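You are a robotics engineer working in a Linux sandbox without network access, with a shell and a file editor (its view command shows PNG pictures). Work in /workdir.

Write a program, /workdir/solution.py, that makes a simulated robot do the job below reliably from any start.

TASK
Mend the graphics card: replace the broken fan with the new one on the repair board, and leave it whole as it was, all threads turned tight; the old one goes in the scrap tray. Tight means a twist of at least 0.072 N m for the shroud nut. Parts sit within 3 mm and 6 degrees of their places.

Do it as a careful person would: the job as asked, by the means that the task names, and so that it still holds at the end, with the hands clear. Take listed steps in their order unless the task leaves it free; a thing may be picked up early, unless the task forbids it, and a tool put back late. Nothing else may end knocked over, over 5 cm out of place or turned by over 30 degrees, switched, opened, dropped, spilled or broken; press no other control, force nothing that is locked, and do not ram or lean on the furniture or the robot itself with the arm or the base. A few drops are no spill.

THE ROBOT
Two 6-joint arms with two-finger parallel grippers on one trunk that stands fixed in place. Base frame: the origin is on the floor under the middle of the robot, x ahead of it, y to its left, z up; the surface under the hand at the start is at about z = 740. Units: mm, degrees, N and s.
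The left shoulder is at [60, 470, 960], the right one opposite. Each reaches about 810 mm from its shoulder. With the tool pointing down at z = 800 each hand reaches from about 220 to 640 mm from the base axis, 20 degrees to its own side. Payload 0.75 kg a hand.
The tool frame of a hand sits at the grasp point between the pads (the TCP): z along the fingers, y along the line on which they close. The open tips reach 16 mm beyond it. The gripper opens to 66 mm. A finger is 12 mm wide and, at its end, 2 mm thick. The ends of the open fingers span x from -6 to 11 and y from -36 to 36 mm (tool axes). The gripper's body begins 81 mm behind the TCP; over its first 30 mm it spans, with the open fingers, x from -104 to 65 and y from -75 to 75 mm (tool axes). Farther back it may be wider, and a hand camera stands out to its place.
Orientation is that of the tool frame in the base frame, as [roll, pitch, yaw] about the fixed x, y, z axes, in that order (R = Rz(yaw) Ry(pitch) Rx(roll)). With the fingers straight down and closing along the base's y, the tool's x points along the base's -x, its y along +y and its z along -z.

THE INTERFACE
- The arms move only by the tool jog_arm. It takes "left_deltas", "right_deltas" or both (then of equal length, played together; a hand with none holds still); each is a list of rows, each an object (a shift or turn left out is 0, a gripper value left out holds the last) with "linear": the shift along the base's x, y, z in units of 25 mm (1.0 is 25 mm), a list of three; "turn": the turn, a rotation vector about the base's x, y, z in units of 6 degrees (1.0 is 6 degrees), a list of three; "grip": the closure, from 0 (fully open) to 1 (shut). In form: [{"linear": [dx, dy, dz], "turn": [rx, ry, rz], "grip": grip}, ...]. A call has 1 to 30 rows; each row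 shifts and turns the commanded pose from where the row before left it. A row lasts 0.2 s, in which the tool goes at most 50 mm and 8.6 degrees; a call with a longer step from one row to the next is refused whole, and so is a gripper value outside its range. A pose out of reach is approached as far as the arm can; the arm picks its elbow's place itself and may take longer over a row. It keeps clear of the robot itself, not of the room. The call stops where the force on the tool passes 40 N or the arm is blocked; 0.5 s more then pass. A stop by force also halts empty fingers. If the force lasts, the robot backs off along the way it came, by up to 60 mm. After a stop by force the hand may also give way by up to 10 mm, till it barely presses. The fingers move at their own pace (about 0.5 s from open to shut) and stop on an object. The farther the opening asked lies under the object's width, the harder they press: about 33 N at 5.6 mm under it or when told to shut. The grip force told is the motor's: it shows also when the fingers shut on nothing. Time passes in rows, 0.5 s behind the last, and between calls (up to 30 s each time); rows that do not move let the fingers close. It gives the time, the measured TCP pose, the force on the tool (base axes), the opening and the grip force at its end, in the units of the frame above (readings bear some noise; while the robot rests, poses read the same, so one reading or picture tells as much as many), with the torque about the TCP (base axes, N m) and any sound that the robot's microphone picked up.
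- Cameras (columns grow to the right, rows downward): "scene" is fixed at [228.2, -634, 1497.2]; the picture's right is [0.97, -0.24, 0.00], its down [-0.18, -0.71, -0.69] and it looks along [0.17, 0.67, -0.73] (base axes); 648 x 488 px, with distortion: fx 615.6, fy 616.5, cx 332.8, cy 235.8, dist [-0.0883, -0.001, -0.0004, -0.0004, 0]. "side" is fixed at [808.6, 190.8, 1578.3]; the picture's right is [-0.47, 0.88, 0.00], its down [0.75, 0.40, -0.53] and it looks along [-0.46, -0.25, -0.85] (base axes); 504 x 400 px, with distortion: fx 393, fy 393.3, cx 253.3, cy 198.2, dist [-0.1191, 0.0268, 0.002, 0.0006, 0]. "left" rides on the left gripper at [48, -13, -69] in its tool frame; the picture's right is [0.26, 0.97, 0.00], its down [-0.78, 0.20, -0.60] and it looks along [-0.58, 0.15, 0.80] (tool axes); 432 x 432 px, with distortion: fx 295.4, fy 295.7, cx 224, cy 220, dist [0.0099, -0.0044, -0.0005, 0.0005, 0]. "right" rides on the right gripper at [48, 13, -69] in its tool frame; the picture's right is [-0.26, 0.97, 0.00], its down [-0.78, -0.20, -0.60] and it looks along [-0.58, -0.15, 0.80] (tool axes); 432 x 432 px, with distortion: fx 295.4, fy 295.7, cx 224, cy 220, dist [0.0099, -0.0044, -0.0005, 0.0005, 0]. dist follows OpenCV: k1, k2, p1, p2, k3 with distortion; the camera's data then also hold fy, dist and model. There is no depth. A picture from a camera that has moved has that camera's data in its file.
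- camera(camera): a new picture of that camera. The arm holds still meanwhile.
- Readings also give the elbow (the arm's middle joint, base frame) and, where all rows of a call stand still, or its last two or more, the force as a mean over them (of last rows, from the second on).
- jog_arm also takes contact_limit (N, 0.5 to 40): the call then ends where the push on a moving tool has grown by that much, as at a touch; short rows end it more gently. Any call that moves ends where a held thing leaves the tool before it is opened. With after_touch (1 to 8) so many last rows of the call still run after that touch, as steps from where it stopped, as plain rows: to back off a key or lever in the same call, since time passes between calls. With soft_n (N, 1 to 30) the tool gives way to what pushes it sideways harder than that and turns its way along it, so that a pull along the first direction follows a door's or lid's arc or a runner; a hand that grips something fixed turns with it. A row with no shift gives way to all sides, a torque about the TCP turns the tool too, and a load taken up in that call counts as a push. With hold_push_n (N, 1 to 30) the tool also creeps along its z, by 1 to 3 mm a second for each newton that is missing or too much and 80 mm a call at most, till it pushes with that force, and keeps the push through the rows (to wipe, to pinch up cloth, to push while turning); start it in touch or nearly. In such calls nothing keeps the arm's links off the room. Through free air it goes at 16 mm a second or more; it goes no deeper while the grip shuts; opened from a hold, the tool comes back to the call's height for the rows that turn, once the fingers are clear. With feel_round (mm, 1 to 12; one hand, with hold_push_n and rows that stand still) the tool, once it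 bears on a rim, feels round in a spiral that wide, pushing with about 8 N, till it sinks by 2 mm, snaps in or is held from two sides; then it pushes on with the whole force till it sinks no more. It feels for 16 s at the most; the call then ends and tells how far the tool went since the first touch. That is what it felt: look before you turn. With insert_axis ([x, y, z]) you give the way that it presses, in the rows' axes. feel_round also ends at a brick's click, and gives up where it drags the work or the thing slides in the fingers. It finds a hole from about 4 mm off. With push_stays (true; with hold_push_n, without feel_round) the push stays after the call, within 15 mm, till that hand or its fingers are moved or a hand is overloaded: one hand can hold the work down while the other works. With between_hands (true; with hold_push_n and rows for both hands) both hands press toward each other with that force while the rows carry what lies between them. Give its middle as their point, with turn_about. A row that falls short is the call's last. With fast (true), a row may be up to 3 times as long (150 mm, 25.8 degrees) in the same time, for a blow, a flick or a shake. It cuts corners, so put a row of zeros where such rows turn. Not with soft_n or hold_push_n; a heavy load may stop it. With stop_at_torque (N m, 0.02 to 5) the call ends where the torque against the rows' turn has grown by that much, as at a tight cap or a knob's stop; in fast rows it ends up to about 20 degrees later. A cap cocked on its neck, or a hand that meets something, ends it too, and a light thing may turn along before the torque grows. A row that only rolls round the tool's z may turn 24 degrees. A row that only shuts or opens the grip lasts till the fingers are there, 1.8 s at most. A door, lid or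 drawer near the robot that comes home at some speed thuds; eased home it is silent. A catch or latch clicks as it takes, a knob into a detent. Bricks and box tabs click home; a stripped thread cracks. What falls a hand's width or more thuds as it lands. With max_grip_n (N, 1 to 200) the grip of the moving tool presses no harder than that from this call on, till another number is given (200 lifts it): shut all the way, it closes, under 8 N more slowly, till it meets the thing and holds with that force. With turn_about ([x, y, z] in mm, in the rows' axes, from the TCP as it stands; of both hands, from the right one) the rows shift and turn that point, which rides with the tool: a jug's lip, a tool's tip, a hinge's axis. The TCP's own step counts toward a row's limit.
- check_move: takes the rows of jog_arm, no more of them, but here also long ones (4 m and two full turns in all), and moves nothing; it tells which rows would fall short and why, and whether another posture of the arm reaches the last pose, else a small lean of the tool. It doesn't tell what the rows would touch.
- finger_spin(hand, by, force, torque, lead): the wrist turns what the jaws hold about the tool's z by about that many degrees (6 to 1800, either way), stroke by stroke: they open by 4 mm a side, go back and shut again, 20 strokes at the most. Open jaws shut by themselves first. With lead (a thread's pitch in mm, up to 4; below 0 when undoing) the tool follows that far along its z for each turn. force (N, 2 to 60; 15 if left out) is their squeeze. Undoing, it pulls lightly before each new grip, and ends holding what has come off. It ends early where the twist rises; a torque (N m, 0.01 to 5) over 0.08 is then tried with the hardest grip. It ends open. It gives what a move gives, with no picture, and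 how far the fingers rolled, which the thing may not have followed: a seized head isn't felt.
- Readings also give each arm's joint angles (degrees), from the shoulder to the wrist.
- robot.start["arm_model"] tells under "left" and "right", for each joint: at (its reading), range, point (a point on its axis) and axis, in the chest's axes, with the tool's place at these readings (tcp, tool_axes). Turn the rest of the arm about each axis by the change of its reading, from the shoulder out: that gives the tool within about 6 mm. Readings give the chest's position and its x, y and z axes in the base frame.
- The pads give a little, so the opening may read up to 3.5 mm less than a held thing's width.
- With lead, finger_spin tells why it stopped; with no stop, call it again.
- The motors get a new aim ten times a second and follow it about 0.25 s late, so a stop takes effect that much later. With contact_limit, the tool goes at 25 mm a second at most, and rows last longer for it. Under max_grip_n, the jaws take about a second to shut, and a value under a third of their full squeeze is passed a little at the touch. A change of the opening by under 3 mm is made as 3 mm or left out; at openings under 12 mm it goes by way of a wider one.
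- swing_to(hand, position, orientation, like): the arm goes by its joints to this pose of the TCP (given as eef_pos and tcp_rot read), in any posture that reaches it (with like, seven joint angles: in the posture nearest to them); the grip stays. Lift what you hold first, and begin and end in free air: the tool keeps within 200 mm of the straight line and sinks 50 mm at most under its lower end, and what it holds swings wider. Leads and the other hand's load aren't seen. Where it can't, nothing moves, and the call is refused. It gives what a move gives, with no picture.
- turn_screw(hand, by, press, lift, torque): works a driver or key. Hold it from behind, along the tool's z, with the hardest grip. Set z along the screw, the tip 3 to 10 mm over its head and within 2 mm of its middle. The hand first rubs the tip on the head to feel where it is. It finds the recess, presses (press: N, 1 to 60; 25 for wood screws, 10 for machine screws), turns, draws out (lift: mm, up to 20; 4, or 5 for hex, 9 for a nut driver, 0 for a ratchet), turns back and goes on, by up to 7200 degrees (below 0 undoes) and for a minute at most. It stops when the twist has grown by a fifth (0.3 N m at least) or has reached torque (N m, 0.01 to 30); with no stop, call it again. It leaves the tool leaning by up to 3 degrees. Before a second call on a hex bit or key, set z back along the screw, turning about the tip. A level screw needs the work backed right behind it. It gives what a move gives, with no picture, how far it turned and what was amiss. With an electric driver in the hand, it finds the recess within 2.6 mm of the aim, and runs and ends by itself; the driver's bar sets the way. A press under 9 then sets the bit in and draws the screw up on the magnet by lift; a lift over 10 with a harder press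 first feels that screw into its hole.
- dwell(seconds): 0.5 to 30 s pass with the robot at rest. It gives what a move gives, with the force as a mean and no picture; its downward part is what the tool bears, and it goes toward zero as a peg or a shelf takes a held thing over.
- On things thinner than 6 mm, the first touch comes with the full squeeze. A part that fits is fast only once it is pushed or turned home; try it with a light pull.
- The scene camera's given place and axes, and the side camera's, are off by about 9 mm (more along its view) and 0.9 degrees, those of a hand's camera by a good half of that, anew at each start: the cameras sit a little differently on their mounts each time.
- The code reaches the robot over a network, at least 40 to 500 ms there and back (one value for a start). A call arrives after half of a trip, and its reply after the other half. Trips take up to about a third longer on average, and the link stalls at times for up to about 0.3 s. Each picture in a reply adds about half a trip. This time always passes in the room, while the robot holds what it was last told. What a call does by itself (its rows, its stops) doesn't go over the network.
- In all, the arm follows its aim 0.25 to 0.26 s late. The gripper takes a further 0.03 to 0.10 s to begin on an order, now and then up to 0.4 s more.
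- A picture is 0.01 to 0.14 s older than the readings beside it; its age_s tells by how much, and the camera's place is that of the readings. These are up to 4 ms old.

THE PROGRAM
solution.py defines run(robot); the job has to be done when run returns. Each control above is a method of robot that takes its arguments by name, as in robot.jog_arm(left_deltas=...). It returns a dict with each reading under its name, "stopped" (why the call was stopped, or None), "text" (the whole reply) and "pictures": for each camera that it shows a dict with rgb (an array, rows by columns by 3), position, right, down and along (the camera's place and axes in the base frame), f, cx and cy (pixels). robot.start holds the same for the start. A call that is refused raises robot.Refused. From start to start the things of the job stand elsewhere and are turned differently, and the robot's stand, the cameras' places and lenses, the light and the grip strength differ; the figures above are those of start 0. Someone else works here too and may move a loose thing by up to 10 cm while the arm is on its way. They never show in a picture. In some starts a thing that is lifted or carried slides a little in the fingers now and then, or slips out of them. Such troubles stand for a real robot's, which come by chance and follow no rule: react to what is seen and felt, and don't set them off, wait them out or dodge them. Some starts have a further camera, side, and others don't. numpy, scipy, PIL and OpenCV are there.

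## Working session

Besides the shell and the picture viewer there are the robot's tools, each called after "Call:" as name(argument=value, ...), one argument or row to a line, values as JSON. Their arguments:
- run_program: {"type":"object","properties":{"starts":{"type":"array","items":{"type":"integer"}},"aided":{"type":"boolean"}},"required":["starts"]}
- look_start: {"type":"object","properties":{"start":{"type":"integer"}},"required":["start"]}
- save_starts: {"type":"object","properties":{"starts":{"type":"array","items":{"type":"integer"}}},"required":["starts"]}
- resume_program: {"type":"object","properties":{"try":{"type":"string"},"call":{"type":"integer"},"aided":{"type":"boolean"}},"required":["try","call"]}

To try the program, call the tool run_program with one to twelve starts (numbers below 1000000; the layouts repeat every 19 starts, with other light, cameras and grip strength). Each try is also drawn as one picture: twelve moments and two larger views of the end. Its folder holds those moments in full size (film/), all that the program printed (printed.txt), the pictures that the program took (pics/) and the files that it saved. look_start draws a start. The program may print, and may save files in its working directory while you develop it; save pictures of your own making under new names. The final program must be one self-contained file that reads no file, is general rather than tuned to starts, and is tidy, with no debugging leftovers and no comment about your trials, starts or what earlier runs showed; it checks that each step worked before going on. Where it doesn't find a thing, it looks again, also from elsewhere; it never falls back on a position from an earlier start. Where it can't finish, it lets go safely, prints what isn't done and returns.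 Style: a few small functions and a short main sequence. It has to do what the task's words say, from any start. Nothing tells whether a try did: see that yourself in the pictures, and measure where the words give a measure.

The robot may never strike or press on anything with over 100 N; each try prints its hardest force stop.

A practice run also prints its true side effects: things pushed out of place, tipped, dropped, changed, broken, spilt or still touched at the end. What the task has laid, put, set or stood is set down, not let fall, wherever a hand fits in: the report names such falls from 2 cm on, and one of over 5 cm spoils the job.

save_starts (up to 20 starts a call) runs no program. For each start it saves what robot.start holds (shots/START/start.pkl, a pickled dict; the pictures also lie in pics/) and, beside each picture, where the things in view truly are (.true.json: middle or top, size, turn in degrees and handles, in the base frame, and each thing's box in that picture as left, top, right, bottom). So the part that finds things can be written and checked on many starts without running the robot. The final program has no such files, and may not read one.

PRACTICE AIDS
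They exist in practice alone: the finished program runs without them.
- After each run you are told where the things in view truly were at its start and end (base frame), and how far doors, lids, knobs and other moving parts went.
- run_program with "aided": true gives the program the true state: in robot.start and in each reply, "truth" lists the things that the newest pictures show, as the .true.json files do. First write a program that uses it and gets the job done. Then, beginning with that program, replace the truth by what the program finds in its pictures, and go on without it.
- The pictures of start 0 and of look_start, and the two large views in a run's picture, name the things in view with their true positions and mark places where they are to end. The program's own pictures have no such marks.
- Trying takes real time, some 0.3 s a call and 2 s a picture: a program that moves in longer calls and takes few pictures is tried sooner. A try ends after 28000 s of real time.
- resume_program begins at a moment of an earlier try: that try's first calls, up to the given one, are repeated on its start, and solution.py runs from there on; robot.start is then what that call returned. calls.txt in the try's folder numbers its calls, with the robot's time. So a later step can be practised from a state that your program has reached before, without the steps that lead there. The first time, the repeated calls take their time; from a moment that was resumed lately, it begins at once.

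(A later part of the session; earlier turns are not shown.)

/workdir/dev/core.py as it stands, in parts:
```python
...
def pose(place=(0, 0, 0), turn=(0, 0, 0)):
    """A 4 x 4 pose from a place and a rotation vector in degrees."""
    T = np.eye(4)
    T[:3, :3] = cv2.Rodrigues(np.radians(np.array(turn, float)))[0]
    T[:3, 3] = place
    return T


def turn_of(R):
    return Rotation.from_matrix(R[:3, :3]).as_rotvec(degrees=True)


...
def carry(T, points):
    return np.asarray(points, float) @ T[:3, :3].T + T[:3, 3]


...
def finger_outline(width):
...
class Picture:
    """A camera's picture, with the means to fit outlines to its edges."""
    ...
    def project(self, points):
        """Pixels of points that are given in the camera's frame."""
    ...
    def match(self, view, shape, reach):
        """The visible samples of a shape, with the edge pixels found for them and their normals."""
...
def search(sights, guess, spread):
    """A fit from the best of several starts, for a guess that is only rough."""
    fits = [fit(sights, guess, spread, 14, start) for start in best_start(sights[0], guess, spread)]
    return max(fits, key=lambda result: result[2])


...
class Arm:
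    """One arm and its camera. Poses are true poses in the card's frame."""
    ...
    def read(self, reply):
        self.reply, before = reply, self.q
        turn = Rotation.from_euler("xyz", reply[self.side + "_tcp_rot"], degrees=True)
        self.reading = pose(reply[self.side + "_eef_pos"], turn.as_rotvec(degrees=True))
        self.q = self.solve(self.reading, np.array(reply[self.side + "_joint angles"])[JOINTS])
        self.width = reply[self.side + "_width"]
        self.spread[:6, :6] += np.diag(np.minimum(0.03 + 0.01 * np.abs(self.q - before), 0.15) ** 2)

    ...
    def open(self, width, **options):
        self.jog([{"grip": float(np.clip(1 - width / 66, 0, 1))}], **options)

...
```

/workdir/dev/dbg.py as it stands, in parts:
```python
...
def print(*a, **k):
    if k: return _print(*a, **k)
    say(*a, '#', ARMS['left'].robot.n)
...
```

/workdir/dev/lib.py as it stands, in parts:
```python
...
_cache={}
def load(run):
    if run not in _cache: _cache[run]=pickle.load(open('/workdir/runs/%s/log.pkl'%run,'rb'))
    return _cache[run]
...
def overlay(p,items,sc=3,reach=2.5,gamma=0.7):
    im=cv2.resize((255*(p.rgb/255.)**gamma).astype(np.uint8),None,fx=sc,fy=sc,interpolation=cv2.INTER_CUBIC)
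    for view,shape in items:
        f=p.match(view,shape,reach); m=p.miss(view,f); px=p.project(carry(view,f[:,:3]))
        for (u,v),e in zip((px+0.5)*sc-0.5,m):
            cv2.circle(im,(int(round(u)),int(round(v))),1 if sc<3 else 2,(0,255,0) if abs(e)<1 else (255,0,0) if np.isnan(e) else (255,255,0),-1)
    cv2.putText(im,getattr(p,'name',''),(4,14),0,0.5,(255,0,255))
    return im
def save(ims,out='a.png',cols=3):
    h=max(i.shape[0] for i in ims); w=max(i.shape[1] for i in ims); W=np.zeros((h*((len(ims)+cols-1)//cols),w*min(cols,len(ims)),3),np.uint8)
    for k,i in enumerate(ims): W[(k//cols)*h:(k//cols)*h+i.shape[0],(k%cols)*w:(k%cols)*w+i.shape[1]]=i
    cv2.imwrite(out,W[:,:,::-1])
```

View /workdir/start0/pics/000_scene.png

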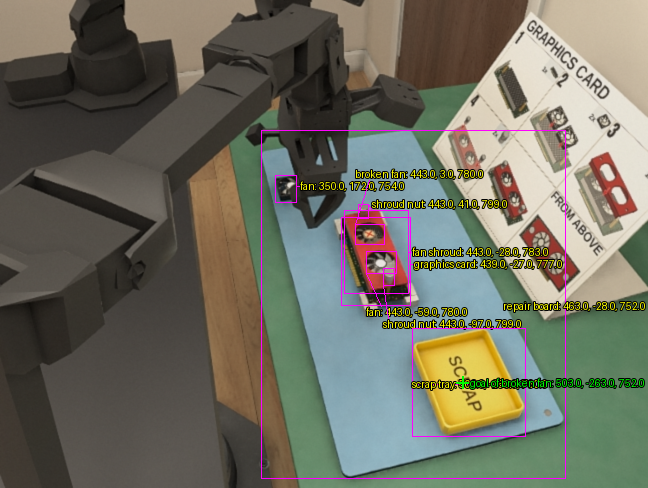

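```bash
cd /workdir && for r in 103 106; do grep -B7 -A9 "not tight" runs/022_start$r/log.txt | cut -c1-210; echo; done; grep -h "rolled" runs/022_start10[0145]/log.txt | awk '{print $4,$(NF-13),$0}' | tail -0
```

```text
rolled right # 528 tool [ -0.9  -68.57  63.95] roll 132.7 w 14.3 F [3.0, 2.6, -1.6] -0.04 [(342, -60, 799, -109, 0), (342, -198, 800, -97, 0)]
rolled right # 535 tool [ -1.   -67.07  63.65] roll 132.7 w 14.6 F [0.6, -0.5, -0.8] -0.03 [(342, -60, 799, -109, 0), (342, -198, 799, -35, 0)]
  # 544 jog_arm {'stop_at_torque': 0.08000000000000002} ['stopped in row 12 (right hand): the torque grew by the amount asked; the commanded pose is now the measured one']
rolled right # 544 tool [ -0.8  -68.46  63.15] roll -60.0 w 14.3 F [0.9, 0.2, -0.2] -0.06 [(343, -60, 799, -109, 0), (342, -198, 799, -115, 0)]
rolled right # 547 tool [ -0.9  -68.46  62.95] roll -32.0 w 14.6 F [2.3, 2.3, -1.1] 0.2 [(343, -60, 799, -109, 0), (342, -198, 799, -116, 0)]
  locate right # 552 True 97 0.96 1 jump [ 0.38  0.38  0.22  0.05 -0.08  0.39]
  refit right nut # 552 0.47 by [ 0.04 -0.06 -3.98  0.04  0.02 -0.  ] at [ -0.11 -69.36  41.02] [(343, -60, 799, -109, 0), (342, -198, 799, -116, 0)]
the right nut is not tight # 552
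  locate right # 558 True 110 0.97 1 jump [-0.02 -0.08  0.35  0.1  -0.03 -0.11]
  locate right # 560 True 87 0.90 1 jump [ 0.17 -0.1  -0.19 -0.05  0.07 -0.02]
  # 567 jog_arm {'stop_at_torque': 0.08000000000000002} ['stopped in row 3 (right hand): the torque grew by the amount asked; the commanded pose is now the measured one']
rolled right # 567 tool [ -0.3  -68.45  67.13] roll -154.2 w 14.6 F [1.7, 2.4, -0.5] -0.06 [(342, -60, 799, -109, 0), (342, -198, 799, -116, 0)]
  # 570 jog_arm {'stop_at_torque': 0.1} ['stopped in row 3 (right hand): the torque grew by the amount asked; the commanded pose is now the measured one']
rolled right # 570 tool [ -0.   -68.34  67.13] roll -151.7 w 14.6 F [1.7, 2.0, 5.6] 0.02 [(343, -60, 799, -109, 0), (343, -198, 799, -116, 0)]
  locate right # 575 True 100 0.96 1 jump [-0.45  0.01  0.06  0.02  0.04 -0.28]
  refit right nut # 575 0.47 by [ 0.04 -0.04 -0.19  0.09  0.03 -0.  ] at [ -0.07 -69.41  40.83] [(343, -60, 799, -109, 0), (343, -198, 799, -116, 0)]
STEP 12 withdraw # 575 t 1076.5 cpu 41

rolled right # 539 tool [  1.27 -69.51  64.07] roll 132.4 w 14.2 F [1.5, 2.3, 0.0] 0.01 [(293, 41, 800, -172, 0), (293, -97, 800, -84, 0)]
rolled right # 546 tool [  1.21 -70.22  61.74] roll 132.9 w 14.1 F [-1.2, -2.0, 3.5] 0.08 [(292, 41, 799, -172, 0), (292, -97, 799, -22, 0)]
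  # 554 jog_arm {'stop_at_torque': 0.08000000000000002} ['stopped in row 11 (right hand): the torque grew by the amount asked; the commanded pose is now the measured one']
rolled right # 554 tool [  1.56 -70.24  62.88] roll -70.8 w 14.2 F [0.8, 1.6, 5.6] -0.04 [(293, 41, 799, -172, 0), (293, -97, 799, -114, 0)]
rolled right # 557 tool [  0.78 -69.27  63.17] roll -42.2 w 14.2 F [0.5, 1.1, 0.1] 0.2 [(293, 41, 799, -172, 0), (292, -97, 799, -120, 0)]
  locate right # 562 True 100 0.94 1 jump [-0.04  0.71 -0.15  0.05 -0.03 -0.05]
  refit right nut # 562 0.78 by [ 0.02 -0.16 -3.88  0.08  0.03 -0.  ] at [  1.44 -69.37  40.45] [(293, 41, 799, -172, 0), (292, -97, 799, -121, 0)]
the right nut is not tight # 562
  locate right # 570 True 102 0.94 1 jump [ 0.07  0.26  0.22  0.02 -0.03  0.02]
  locate right # 574 True 92 0.94 1 jump [-0.02 -0.21 -0.09 -0.03 -0.02  0.  ]
  # 582 jog_arm {'stop_at_torque': 0.08000000000000002} ['stopped in row 3 (right hand): the torque grew by the amount asked; the commanded pose is now the measured one']
rolled right # 582 tool [  0.35 -69.97  66.13] roll -158.3 w 14.2 F [0.9, 1.1, 0.9] 0.01 [(293, 41, 799, -172, 0), (293, -97, 799, -122, 0)]
  # 585 jog_arm {'stop_at_torque': 0.1} ['stopped in row 3 (right hand): the torque grew by the amount asked; the commanded pose is now the measured one']
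rolled right # 585 tool [  0.45 -70.36  66.23] roll -157.7 w 14.2 F [0.4, 2.0, -0.4] 0.01 [(293, 41, 799, -172, 0), (293, -97, 799, -122, 0)]
  locate right # 590 True 95 0.93 1 jump [-0.44  0.07  0.01  0.03  0.02 -0.04]
  refit right nut # 590 0.72 by [ 0.03 -0.09  0.45  0.01 -0.03 -0.  ] at [  1.48 -69.45  40.9 ] [(293, 41, 799, -172, 0), (293, -97, 799, -122, 0)]
STEP 12 withdraw # 590 t 903.2 cpu 32
```

```bash
cd /workdir && cat > dev/t25.py <<'EOF'
exec(open('/workdir/dev/lib.py').read())
import glob
class R: pass
ims=[]
for run in sorted(glob.glob('runs/022*')):
    run=run[5:]; LOG,STATE=load(run); r=R(); r.start=LOG[0][2]
    cams=[(i,l) for i,l in enumerate(LOG[:24]) if l[0]=='camera' and i<STATE[0]['n']]
    for k in range(0,len(cams),2):
        side=cams[k][1][1]['camera']; A=Arm(r,side); given=A.mount; sights=[]
        for i,l in cams[k:k+2]:
            w=LOG[i-1][2][side+'_width']; o=finger_outline(w)
            sights.insert(0,(Picture(l[2]['pictures'][side]),lambda x: inv(given@pose(x[:3],x[3:])),lambda eye,o=o:o))
        x,_,hits,share=search(sights,np.zeros(6),np.diag([3.5]*3+[0.5]*3)**2)
        print(run,side,cams[k][0],x,hits,'%.2f'%share)
        if share<0.7 or (run.endswith('107') and k==8):
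            for p,v,s in sights: ims.append(overlay(p,[(v(x),s)],2))
    _cache.clear()
if ims: save(ims[:4],'a.png',2)
EOF
python3 dev/t25.py
```

```text
022_start100 right 3 [-0.09  0.32  0.08 -0.08  0.15  0.12] 234 0.99
022_start100 left 8 [ 0.27 -2.33 -1.52  0.01 -0.24  0.1 ] 232 0.98
022_start101 right 3 [ 3.6   2.01  4.81 -0.56  0.24  0.3 ] 226 0.97
022_start101 left 8 [ 3.5  -1.74  5.35 -0.37  0.    0.11] 215 0.96
022_start102 right 3 [-2.27 -0.82  5.27 -0.16  0.25 -0.21] 217 0.96
022_start102 left 8 [ 5.99 -4.48  4.12 -0.14  0.11 -0.58] 215 0.97
022_start103 right 3 [ 0.56 -1.46 -2.3  -0.14 -0.63  0.09] 230 0.96
022_start103 left 8 [ 2.54 -2.8   3.89  0.03  0.39  0.48] 225 0.99
022_start104 right 3 [-1.78 -3.03  4.9  -0.1  -0.05  0.4 ] 222 0.99
022_start104 left 8 [ 1.46  1.56 -7.55 -0.68 -0.26  0.32] 238 0.98
022_start105 right 3 [ 2.82 -3.77  3.55  0.4  -0.03 -0.05] 225 0.98
022_start105 left 8 [ 0.18 -4.38  1.68  0.22  0.16  0.04] 224 0.96
022_start106 right 3 [-1.6  -1.57 -7.42 -0.11 -0.12  0.26] 233 0.97
022_start106 left 8 [ 2.41  1.25  1.39 -0.38 -0.06  0.51] 230 0.99
022_start107 right 3 [-5.12 -1.94  3.19 -0.49 -0.21  0.39] 225 1.00
022_start107 left 8 [-1.6  -4.86 -7.45  0.35  0.41 -0.58] 80 0.34
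022_start107 right 16 [-5.15 -1.93  3.2  -0.48 -0.2   0.39] 225 1.00
022_start107 left 21 [-1.96 -4.98 -8.71  0.23  0.41 -0.5 ] 77 0.32
022_start108 right 3 [-0.5   1.13 -3.27 -0.58 -0.06  0.19] 239 1.00
022_start108 left 8 [-1.33 -0.63  0.01  0.48 -0.04 -0.72] 226 0.96
022_start109 right 3 [-0.89  1.95  6.75 -0.24  0.1   0.03] 223 0.99
022_start109 left 8 [ 0.45 -1.12  1.15  0.1  -0.18 -0.19] 227 0.97
022_start110 right 3 [-5.29  2.28  7.67  0.51 -0.52  0.35] 215 1.00
022_start110 left 8 [-1.01 -5.14  8.27 -0.34  0.73  0.17] 212 0.97
022_start111 right 3 [-5.75  0.85 -5.92 -0.74  0.15  0.31] 231 0.97
022_start111 left 8 [ 0.03 -2.1   5.17 -0.35 -0.05  0.15] 215 0.95
```

View /workdir/a.png

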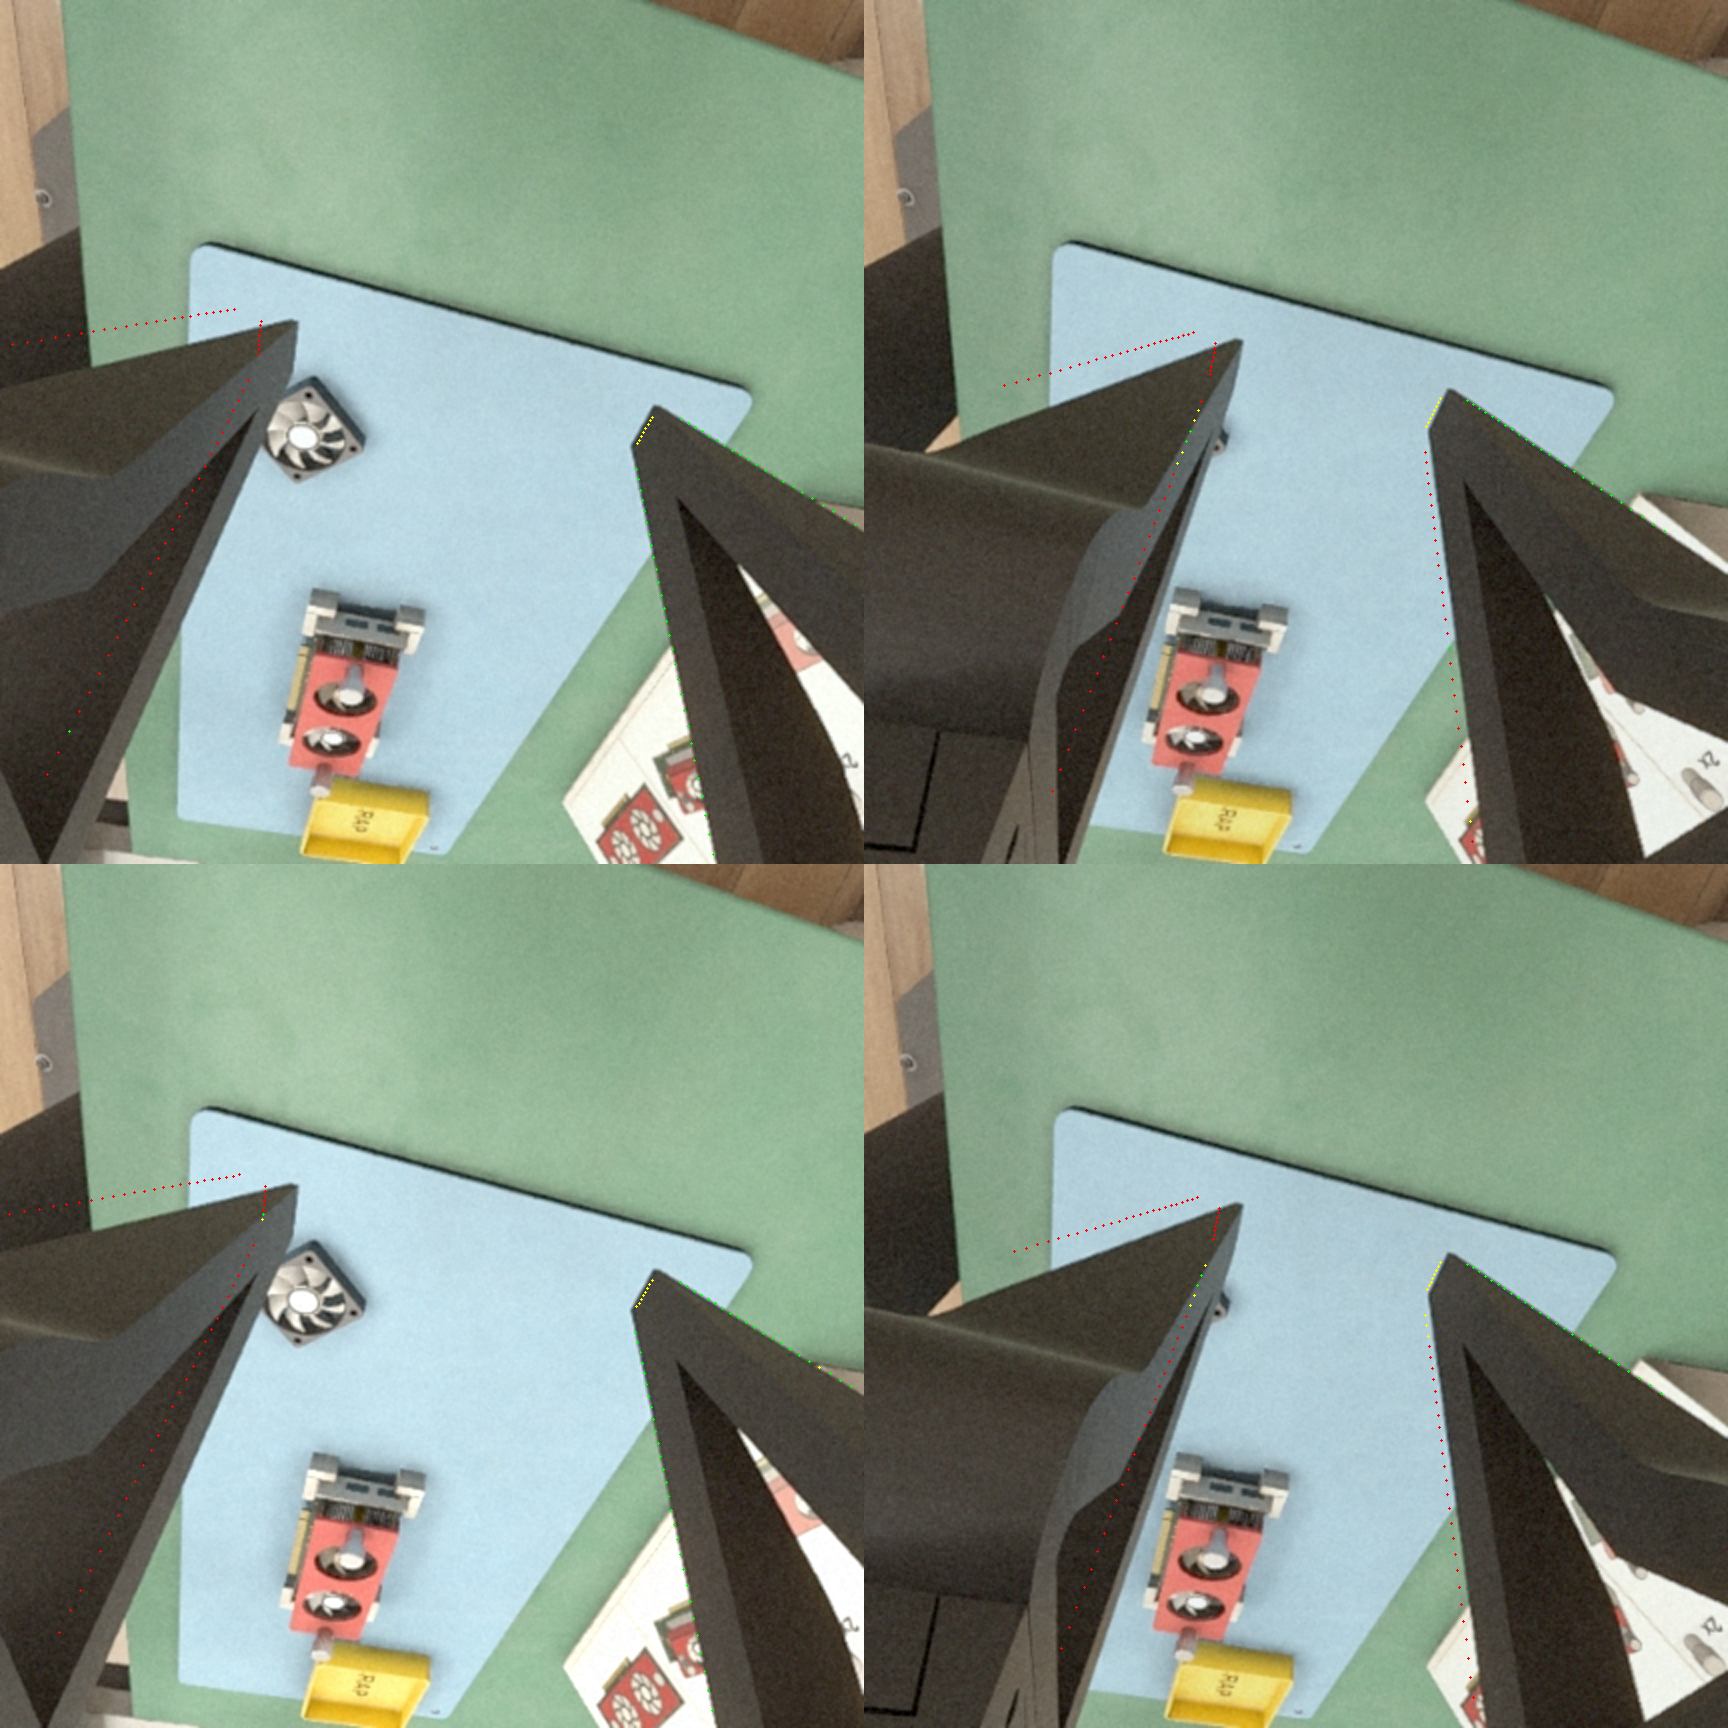

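```bash
cd /workdir && head -12 runs/022_start107/log.txt | cut -c1-170; python3 - <<'EOF'
import pickle,numpy as np
exec(open('/workdir/dev/lib.py').read())
LOG,STATE=load('022_start107')
class R: pass
r=R(); r.start=LOG[0][2]; A=Arm(r,'left')
m=[s for s in STATE if s['side']=='left'][0]['mount']; d=inv(A.mount)@m; print(d[:3,3],turn_of(d), STATE[0]['n'])
EOF
```

```text
STEP 0 prepare # 0 t 0 cpu 0
the left camera does not show its fingers # 10
STEP 1 survey # 23 t 18.7 cpu 1
  refit shroud # 26 0.99 by [ 0.21 -0.4   0.86 -1.29 -0.31 -0.49] at [ 30.21 -37.4   28.86] [(393, -28, 783, -90, 0)]
  refit shroud # 28 0.99 by [ 0.58  1.06 -0.07 -0.03 -0.25 -0.19] at [ 30.8  -36.36  28.77] [(393, -28, 783, -90, 0)]
  locate left # 29 True 173 0.99 1 jump [ 1.29 -3.37  0.5   1.26  0.47  0.01]
  locate left # 32 True 170 0.98 1 jump [-0.21 -0.71  0.42  0.16 -0.07 -0.11]
  refit shroud # 36 0.95 by [ 0.34 -0.08 -1.55 -1.47 -1.63 -0.52] at [ 40.34 -29.06  26.45] [(393, -28, 783, -90, 0)]
  refit shroud # 38 0.98 by [-1.69 -2.2  -2.03 -0.09 -0.43 -0.07] at [ 38.82 -31.39  24.43] [(393, -28, 783, -90, 0)]
  locate right # 39 True 171 0.98 1 jump [ 3.72 -4.04  2.48  1.48  1.39 -0.  ]
  locate right # 41 True 167 0.97 1 jump [ 2.57 -0.61 -0.18  0.08  0.68 -0.12]
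  refit scrap tray # 46 1.00 by [-0.07  1.03 -0.21 -0.57 -0.63 -0.08] at [  51.93 -233.97   -0.21] [(453, -263, 760, -90, 0)]
[ -3.91  -5.34 -18.45] [-0.23  0.    0.11] 26
```

```bash
cd /workdir && cat > dev/t26.py <<'EOF'
exec(open('/workdir/dev/lib.py').read())
import glob
class R: pass
rng=np.random.default_rng(1); res=[]
for run in sorted(glob.glob('runs/022*')):
    run=run[5:]; LOG,STATE=load(run); r=R(); r.start=LOG[0][2]
    cams=[(i,l) for i,l in enumerate(LOG[:12]) if l[0]=='camera']
    for k in range(0,len(cams),2):
        side=cams[k][1][1]['camera']; true=[s for s in STATE if s['side']==side][0]['mount']; row=[]
        for t in range(4):
            given=true@pose(rng.normal(0,1,3)*(5,5,10),rng.normal(0,0.5,3)); sights=[]
            for i,l in cams[k:k+2]:
                w=LOG[i-1][2][side+'_width']; o=finger_outline(w)
                sights.insert(0,(Picture(l[2]['pictures'][side]),lambda x: inv(given@pose(x[:3],x[3:])),lambda eye,o=o:o))
            x,_,hits,share=search(sights,np.zeros(6),np.diag([4,4,8]+[0.5]*3)**2)
            d=inv(true)@given@pose(x[:3],x[3:]); res.append((share,norm(d[:3,3])))
            if share<0.9: print(run,side,(inv(true)@given)[:3,3],'%.2f'%share,d[:3,3])
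    _cache.clear()
res=np.array(res); print(len(res),(res[:,0]>0.9).mean(),np.percentile(res[:,1],[50,90]))
EOF
time python3 dev/t26.py
```

```text
022_start100 left [-13.56  -9.45  -1.75] 0.16 [ -3.59 -12.02  -8.14]
022_start102 left [  7.62  -7.62 -24.66] 0.24 [  9.95  -2.05 -22.97]
96 0.9791666666666666 [0.1  0.18]
real	0m25.964s
user	0m24.622s
sys	0m0.223s
```

```bash
cd /workdir && cat > dev/t27.py <<'EOF'
import re,glob,sys
for f in sorted(glob.glob('runs/%s*/log.txt'%sys.argv[1])):
    L=open(f).read().split('\n'); on=False; seq=[]
    for i,l in enumerate(L):
        if l.startswith('STEP'):
            if on: print(f[14:17],name,' | '.join(seq[-5:]))
            on='tighten' in l; seq=[]; name=l.split()[3] if on else ''
        m=re.match(r'rolled (\w+) # (\d+) tool \[(.*?)\] roll (\S+) w (\S+) F \[(.*?)\] (\S+) (.*)',l)
        if on and m:
            t=eval(m.group(8)); t=sorted(t,key=lambda v:-v[1]); 
            t=[v for v in t if v[2]>790]; y=(t[0] if name=='left' else t[-1])[3] if t else None
            s=re.search(r'stopped in row (\d+)',L[i-1]) if L[i-1].startswith('  # '+m.group(2)) else None
            seq.append('r%s %s T%s n%s'%(m.group(4),'S'+s.group(1) if s else '--',m.group(7),y))
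EOF
python3 dev/t27.py 022; cat runs/022_start103/calls.txt | tail -3; ls runs/022_start103 | grep -v jpg
```

```text
100 left r132.7 -- T0.0 n117 | r132.2 -- T0.05 n-180 | r132.7 -- T0.05 n-116 | r-77.2 S10 T-0.09 n164 | r-75.8 S3 T-0.17 n163
100 right r132.3 -- T0.0 n-153 | r133.0 -- T0.0 n-94 | r132.4 -- T-0.02 n-33 | r-82.7 S9 T-0.14 n-118 | r-76.4 S5 T-0.09 n-125
101 left r132.6 -- T0.01 n-146 | r132.9 -- T0.03 n-86 | r132.7 -- T0.01 n-25 | r-68.6 S11 T-0.14 n-121 | r-68.9 S3 T-0.07 n-121
101 right r132.6 -- T-0.01 n-155 | r133.3 -- T-0.03 n-93 | r132.5 -- T0.03 n-31 | r-81.3 S9 T-0.11 n-118 | r-81.8 S3 T-0.08 n-120
102 left r132.7 -- T-0.01 n118 | r132.7 -- T0.01 n179 | r132.9 -- T-0.04 n-118 | r-81.4 S9 T-0.18 n162 | r-76.9 S4 T-0.04 n162
102 right r132.7 -- T0.03 n173 | r132.8 -- T0.04 n-124 | r132.6 -- T-0.02 n-60 | r-83.3 S9 T-0.13 n-141 | r-82.1 S3 T-0.07 n-142
103 left r132.1 -- T0.05 n-148 | r132.3 -- T0.05 n-84 | r132.7 -- T-0.04 n-19 | r-64.4 S11 T-0.14 n-106 | r-59.2 S5 T-0.08 n-109
103 right r132.7 -- T-0.03 n-35 | r-60.0 S12 T-0.06 n-115 | r-32.0 -- T0.2 n-116 | r-154.2 S3 T-0.06 n-116 | r-151.7 S3 T0.02 n-116
104 left r132.6 -- T-0.01 n137 | r132.4 -- T0.04 n-161 | r132.9 -- T0.0 n-99 | r-62.1 S11 T-0.19 n175 | r-62.1 S3 T-0.16 n176
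104 right r132.5 -- T0.05 n-150 | r132.4 -- T0.07 n-90 | r132.6 -- T0.01 n-28 | r-85.9 S9 T-0.11 n-110 | r-83.6 S3 T-0.1 n-112
105 left r132.4 -- T0.04 n117 | r132.1 -- T0.02 n180 | r132.6 -- T0.08 n-117 | r-52.1 S12 T-0.14 n140 | r-48.9 S4 T-0.05 n139
105 right r132.0 -- T0.01 n-149 | r132.1 -- T0.0 n-88 | r132.2 -- T0.01 n-27 | r-77.5 S10 T-0.07 n-107 | r-63.3 S9 T0.01 n-107
106 left r132.7 -- T0.02 n142 | r132.6 -- T0.06 n-155 | r132.3 -- T0.0 n-91 | r-79.2 S10 T-0.18 n-171 | r-78.7 S3 T-0.14 n-172
106 right r132.9 -- T0.08 n-22 | r-70.8 S11 T-0.04 n-114 | r-42.2 -- T0.2 n-120 | r-158.3 S3 T0.01 n-122 | r-157.7 S3 T0.01 n-122
107 left r132.9 -- T0.06 n138 | r132.8 -- T0.04 n-160 | r132.8 -- T0.05 n-98 | r-65.8 S11 T-0.11 n-177 | r-65.5 S3 T-0.01 n-177
107 right r132.7 -- T-0.02 n-156 | r132.8 -- T-0.05 n-96 | r132.4 -- T0.04 n-34 | r-64.9 S12 T-0.18 n-114 | r-59.4 S6 T-0.05 n-114
108 left r132.6 -- T0.02 n-151 | r132.5 -- T0.08 n-92 | r132.8 -- T0.07 n-29 | r-86.3 S9 T-0.02 n-111 | r-85.7 S3 T-0.01 n-111
108 right r132.3 -- T0.05 n-135 | r132.2 -- T0.05 n-73 | r132.5 -- T0.03 n-12 | r-82.4 S9 T-0.11 n-96 | r-76.6 S5 T-0.06 n-102
109 left r132.6 -- T0.05 n137 | r132.6 -- T0.02 n-161 | r132.8 -- T0.07 n-99 | r-80.3 S10 T-0.09 n175 | r-76.5 S4 T-0.1 n170
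109 right r132.3 -- T0.0 n-155 | r132.0 -- T-0.02 n-94 | r132.1 -- T0.02 n-34 | r-75.9 S10 T-0.13 n-124 | r-73.2 S3 T-0.04 n-127
111 left r133.1 -- T-0.01 n136 | r132.9 -- T0.03 n-163 | r133.2 -- T0.01 n-102 | r-70.6 S11 T-0.15 n164 | r-70.2 S3 T-0.08 n163
111 right r133.0 -- T-0.04 n-152 | r133.0 -- T0.04 n-91 | r133.0 -- T-0.01 n-30 | r-86.8 S9 T-0.05 n-110 | r-83.5 S4 T-0.07 n-114
574 1076.5 s jog_arm
575 1076.9 s camera
576 1080.2 s jog_arm
calls.txt
film
film.png
gos.pkl
log.pkl
log.txt
pics
printed.txt
snap.pkl
solution.py
```

```bash
cd /workdir && cat > dev/t28.py <<'EOF'
exec(open('/workdir/dev/lib.py').read())
LOG,STATE=load('022_start109'); st=LOG[0][2]; ims=[]
for cam in ('scene','side'):
    if cam not in st['pictures']: continue
    p=Picture(st['pictures'][cam]); sc=3
    im=cv2.resize((255*(p.rgb/255.)**0.55).astype(np.uint8),None,fx=sc,fy=sc,interpolation=cv2.INTER_CUBIC); cs=[]
    for side in ('left','right'):
        T=pose(st[side+'_eef_pos'],Rotation.from_euler('xyz',st[side+'_tcp_rot'],degrees=True).as_rotvec(degrees=True)); V=inv(p.given)@T
        for x in (-150,-104,-50,0,65,100):
            for z in (16,-81,-111,-160):
                u,v=(p.project(carry(V,[(x,0,z)]))[0]*sc).astype(int); cv2.circle(im,(int(u),int(v)),3,(255,0,255),-1); cv2.putText(im,'%d,%d'%(x,z),(int(u)+3,int(v)),0,0.35,(255,255,0))
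        cs.append(p.project(carry(V,[(0,0,-80)]))[0]*sc)
    for c in cs:
        x,y=c.astype(int); ims.append(np.pad(im,((400,400),(400,400),(0,0)))[y+50:y+750,x+50:x+750])
save(ims,'a.png',2)
EOF
python3 dev/t28.py
```

```text
(no output)
```

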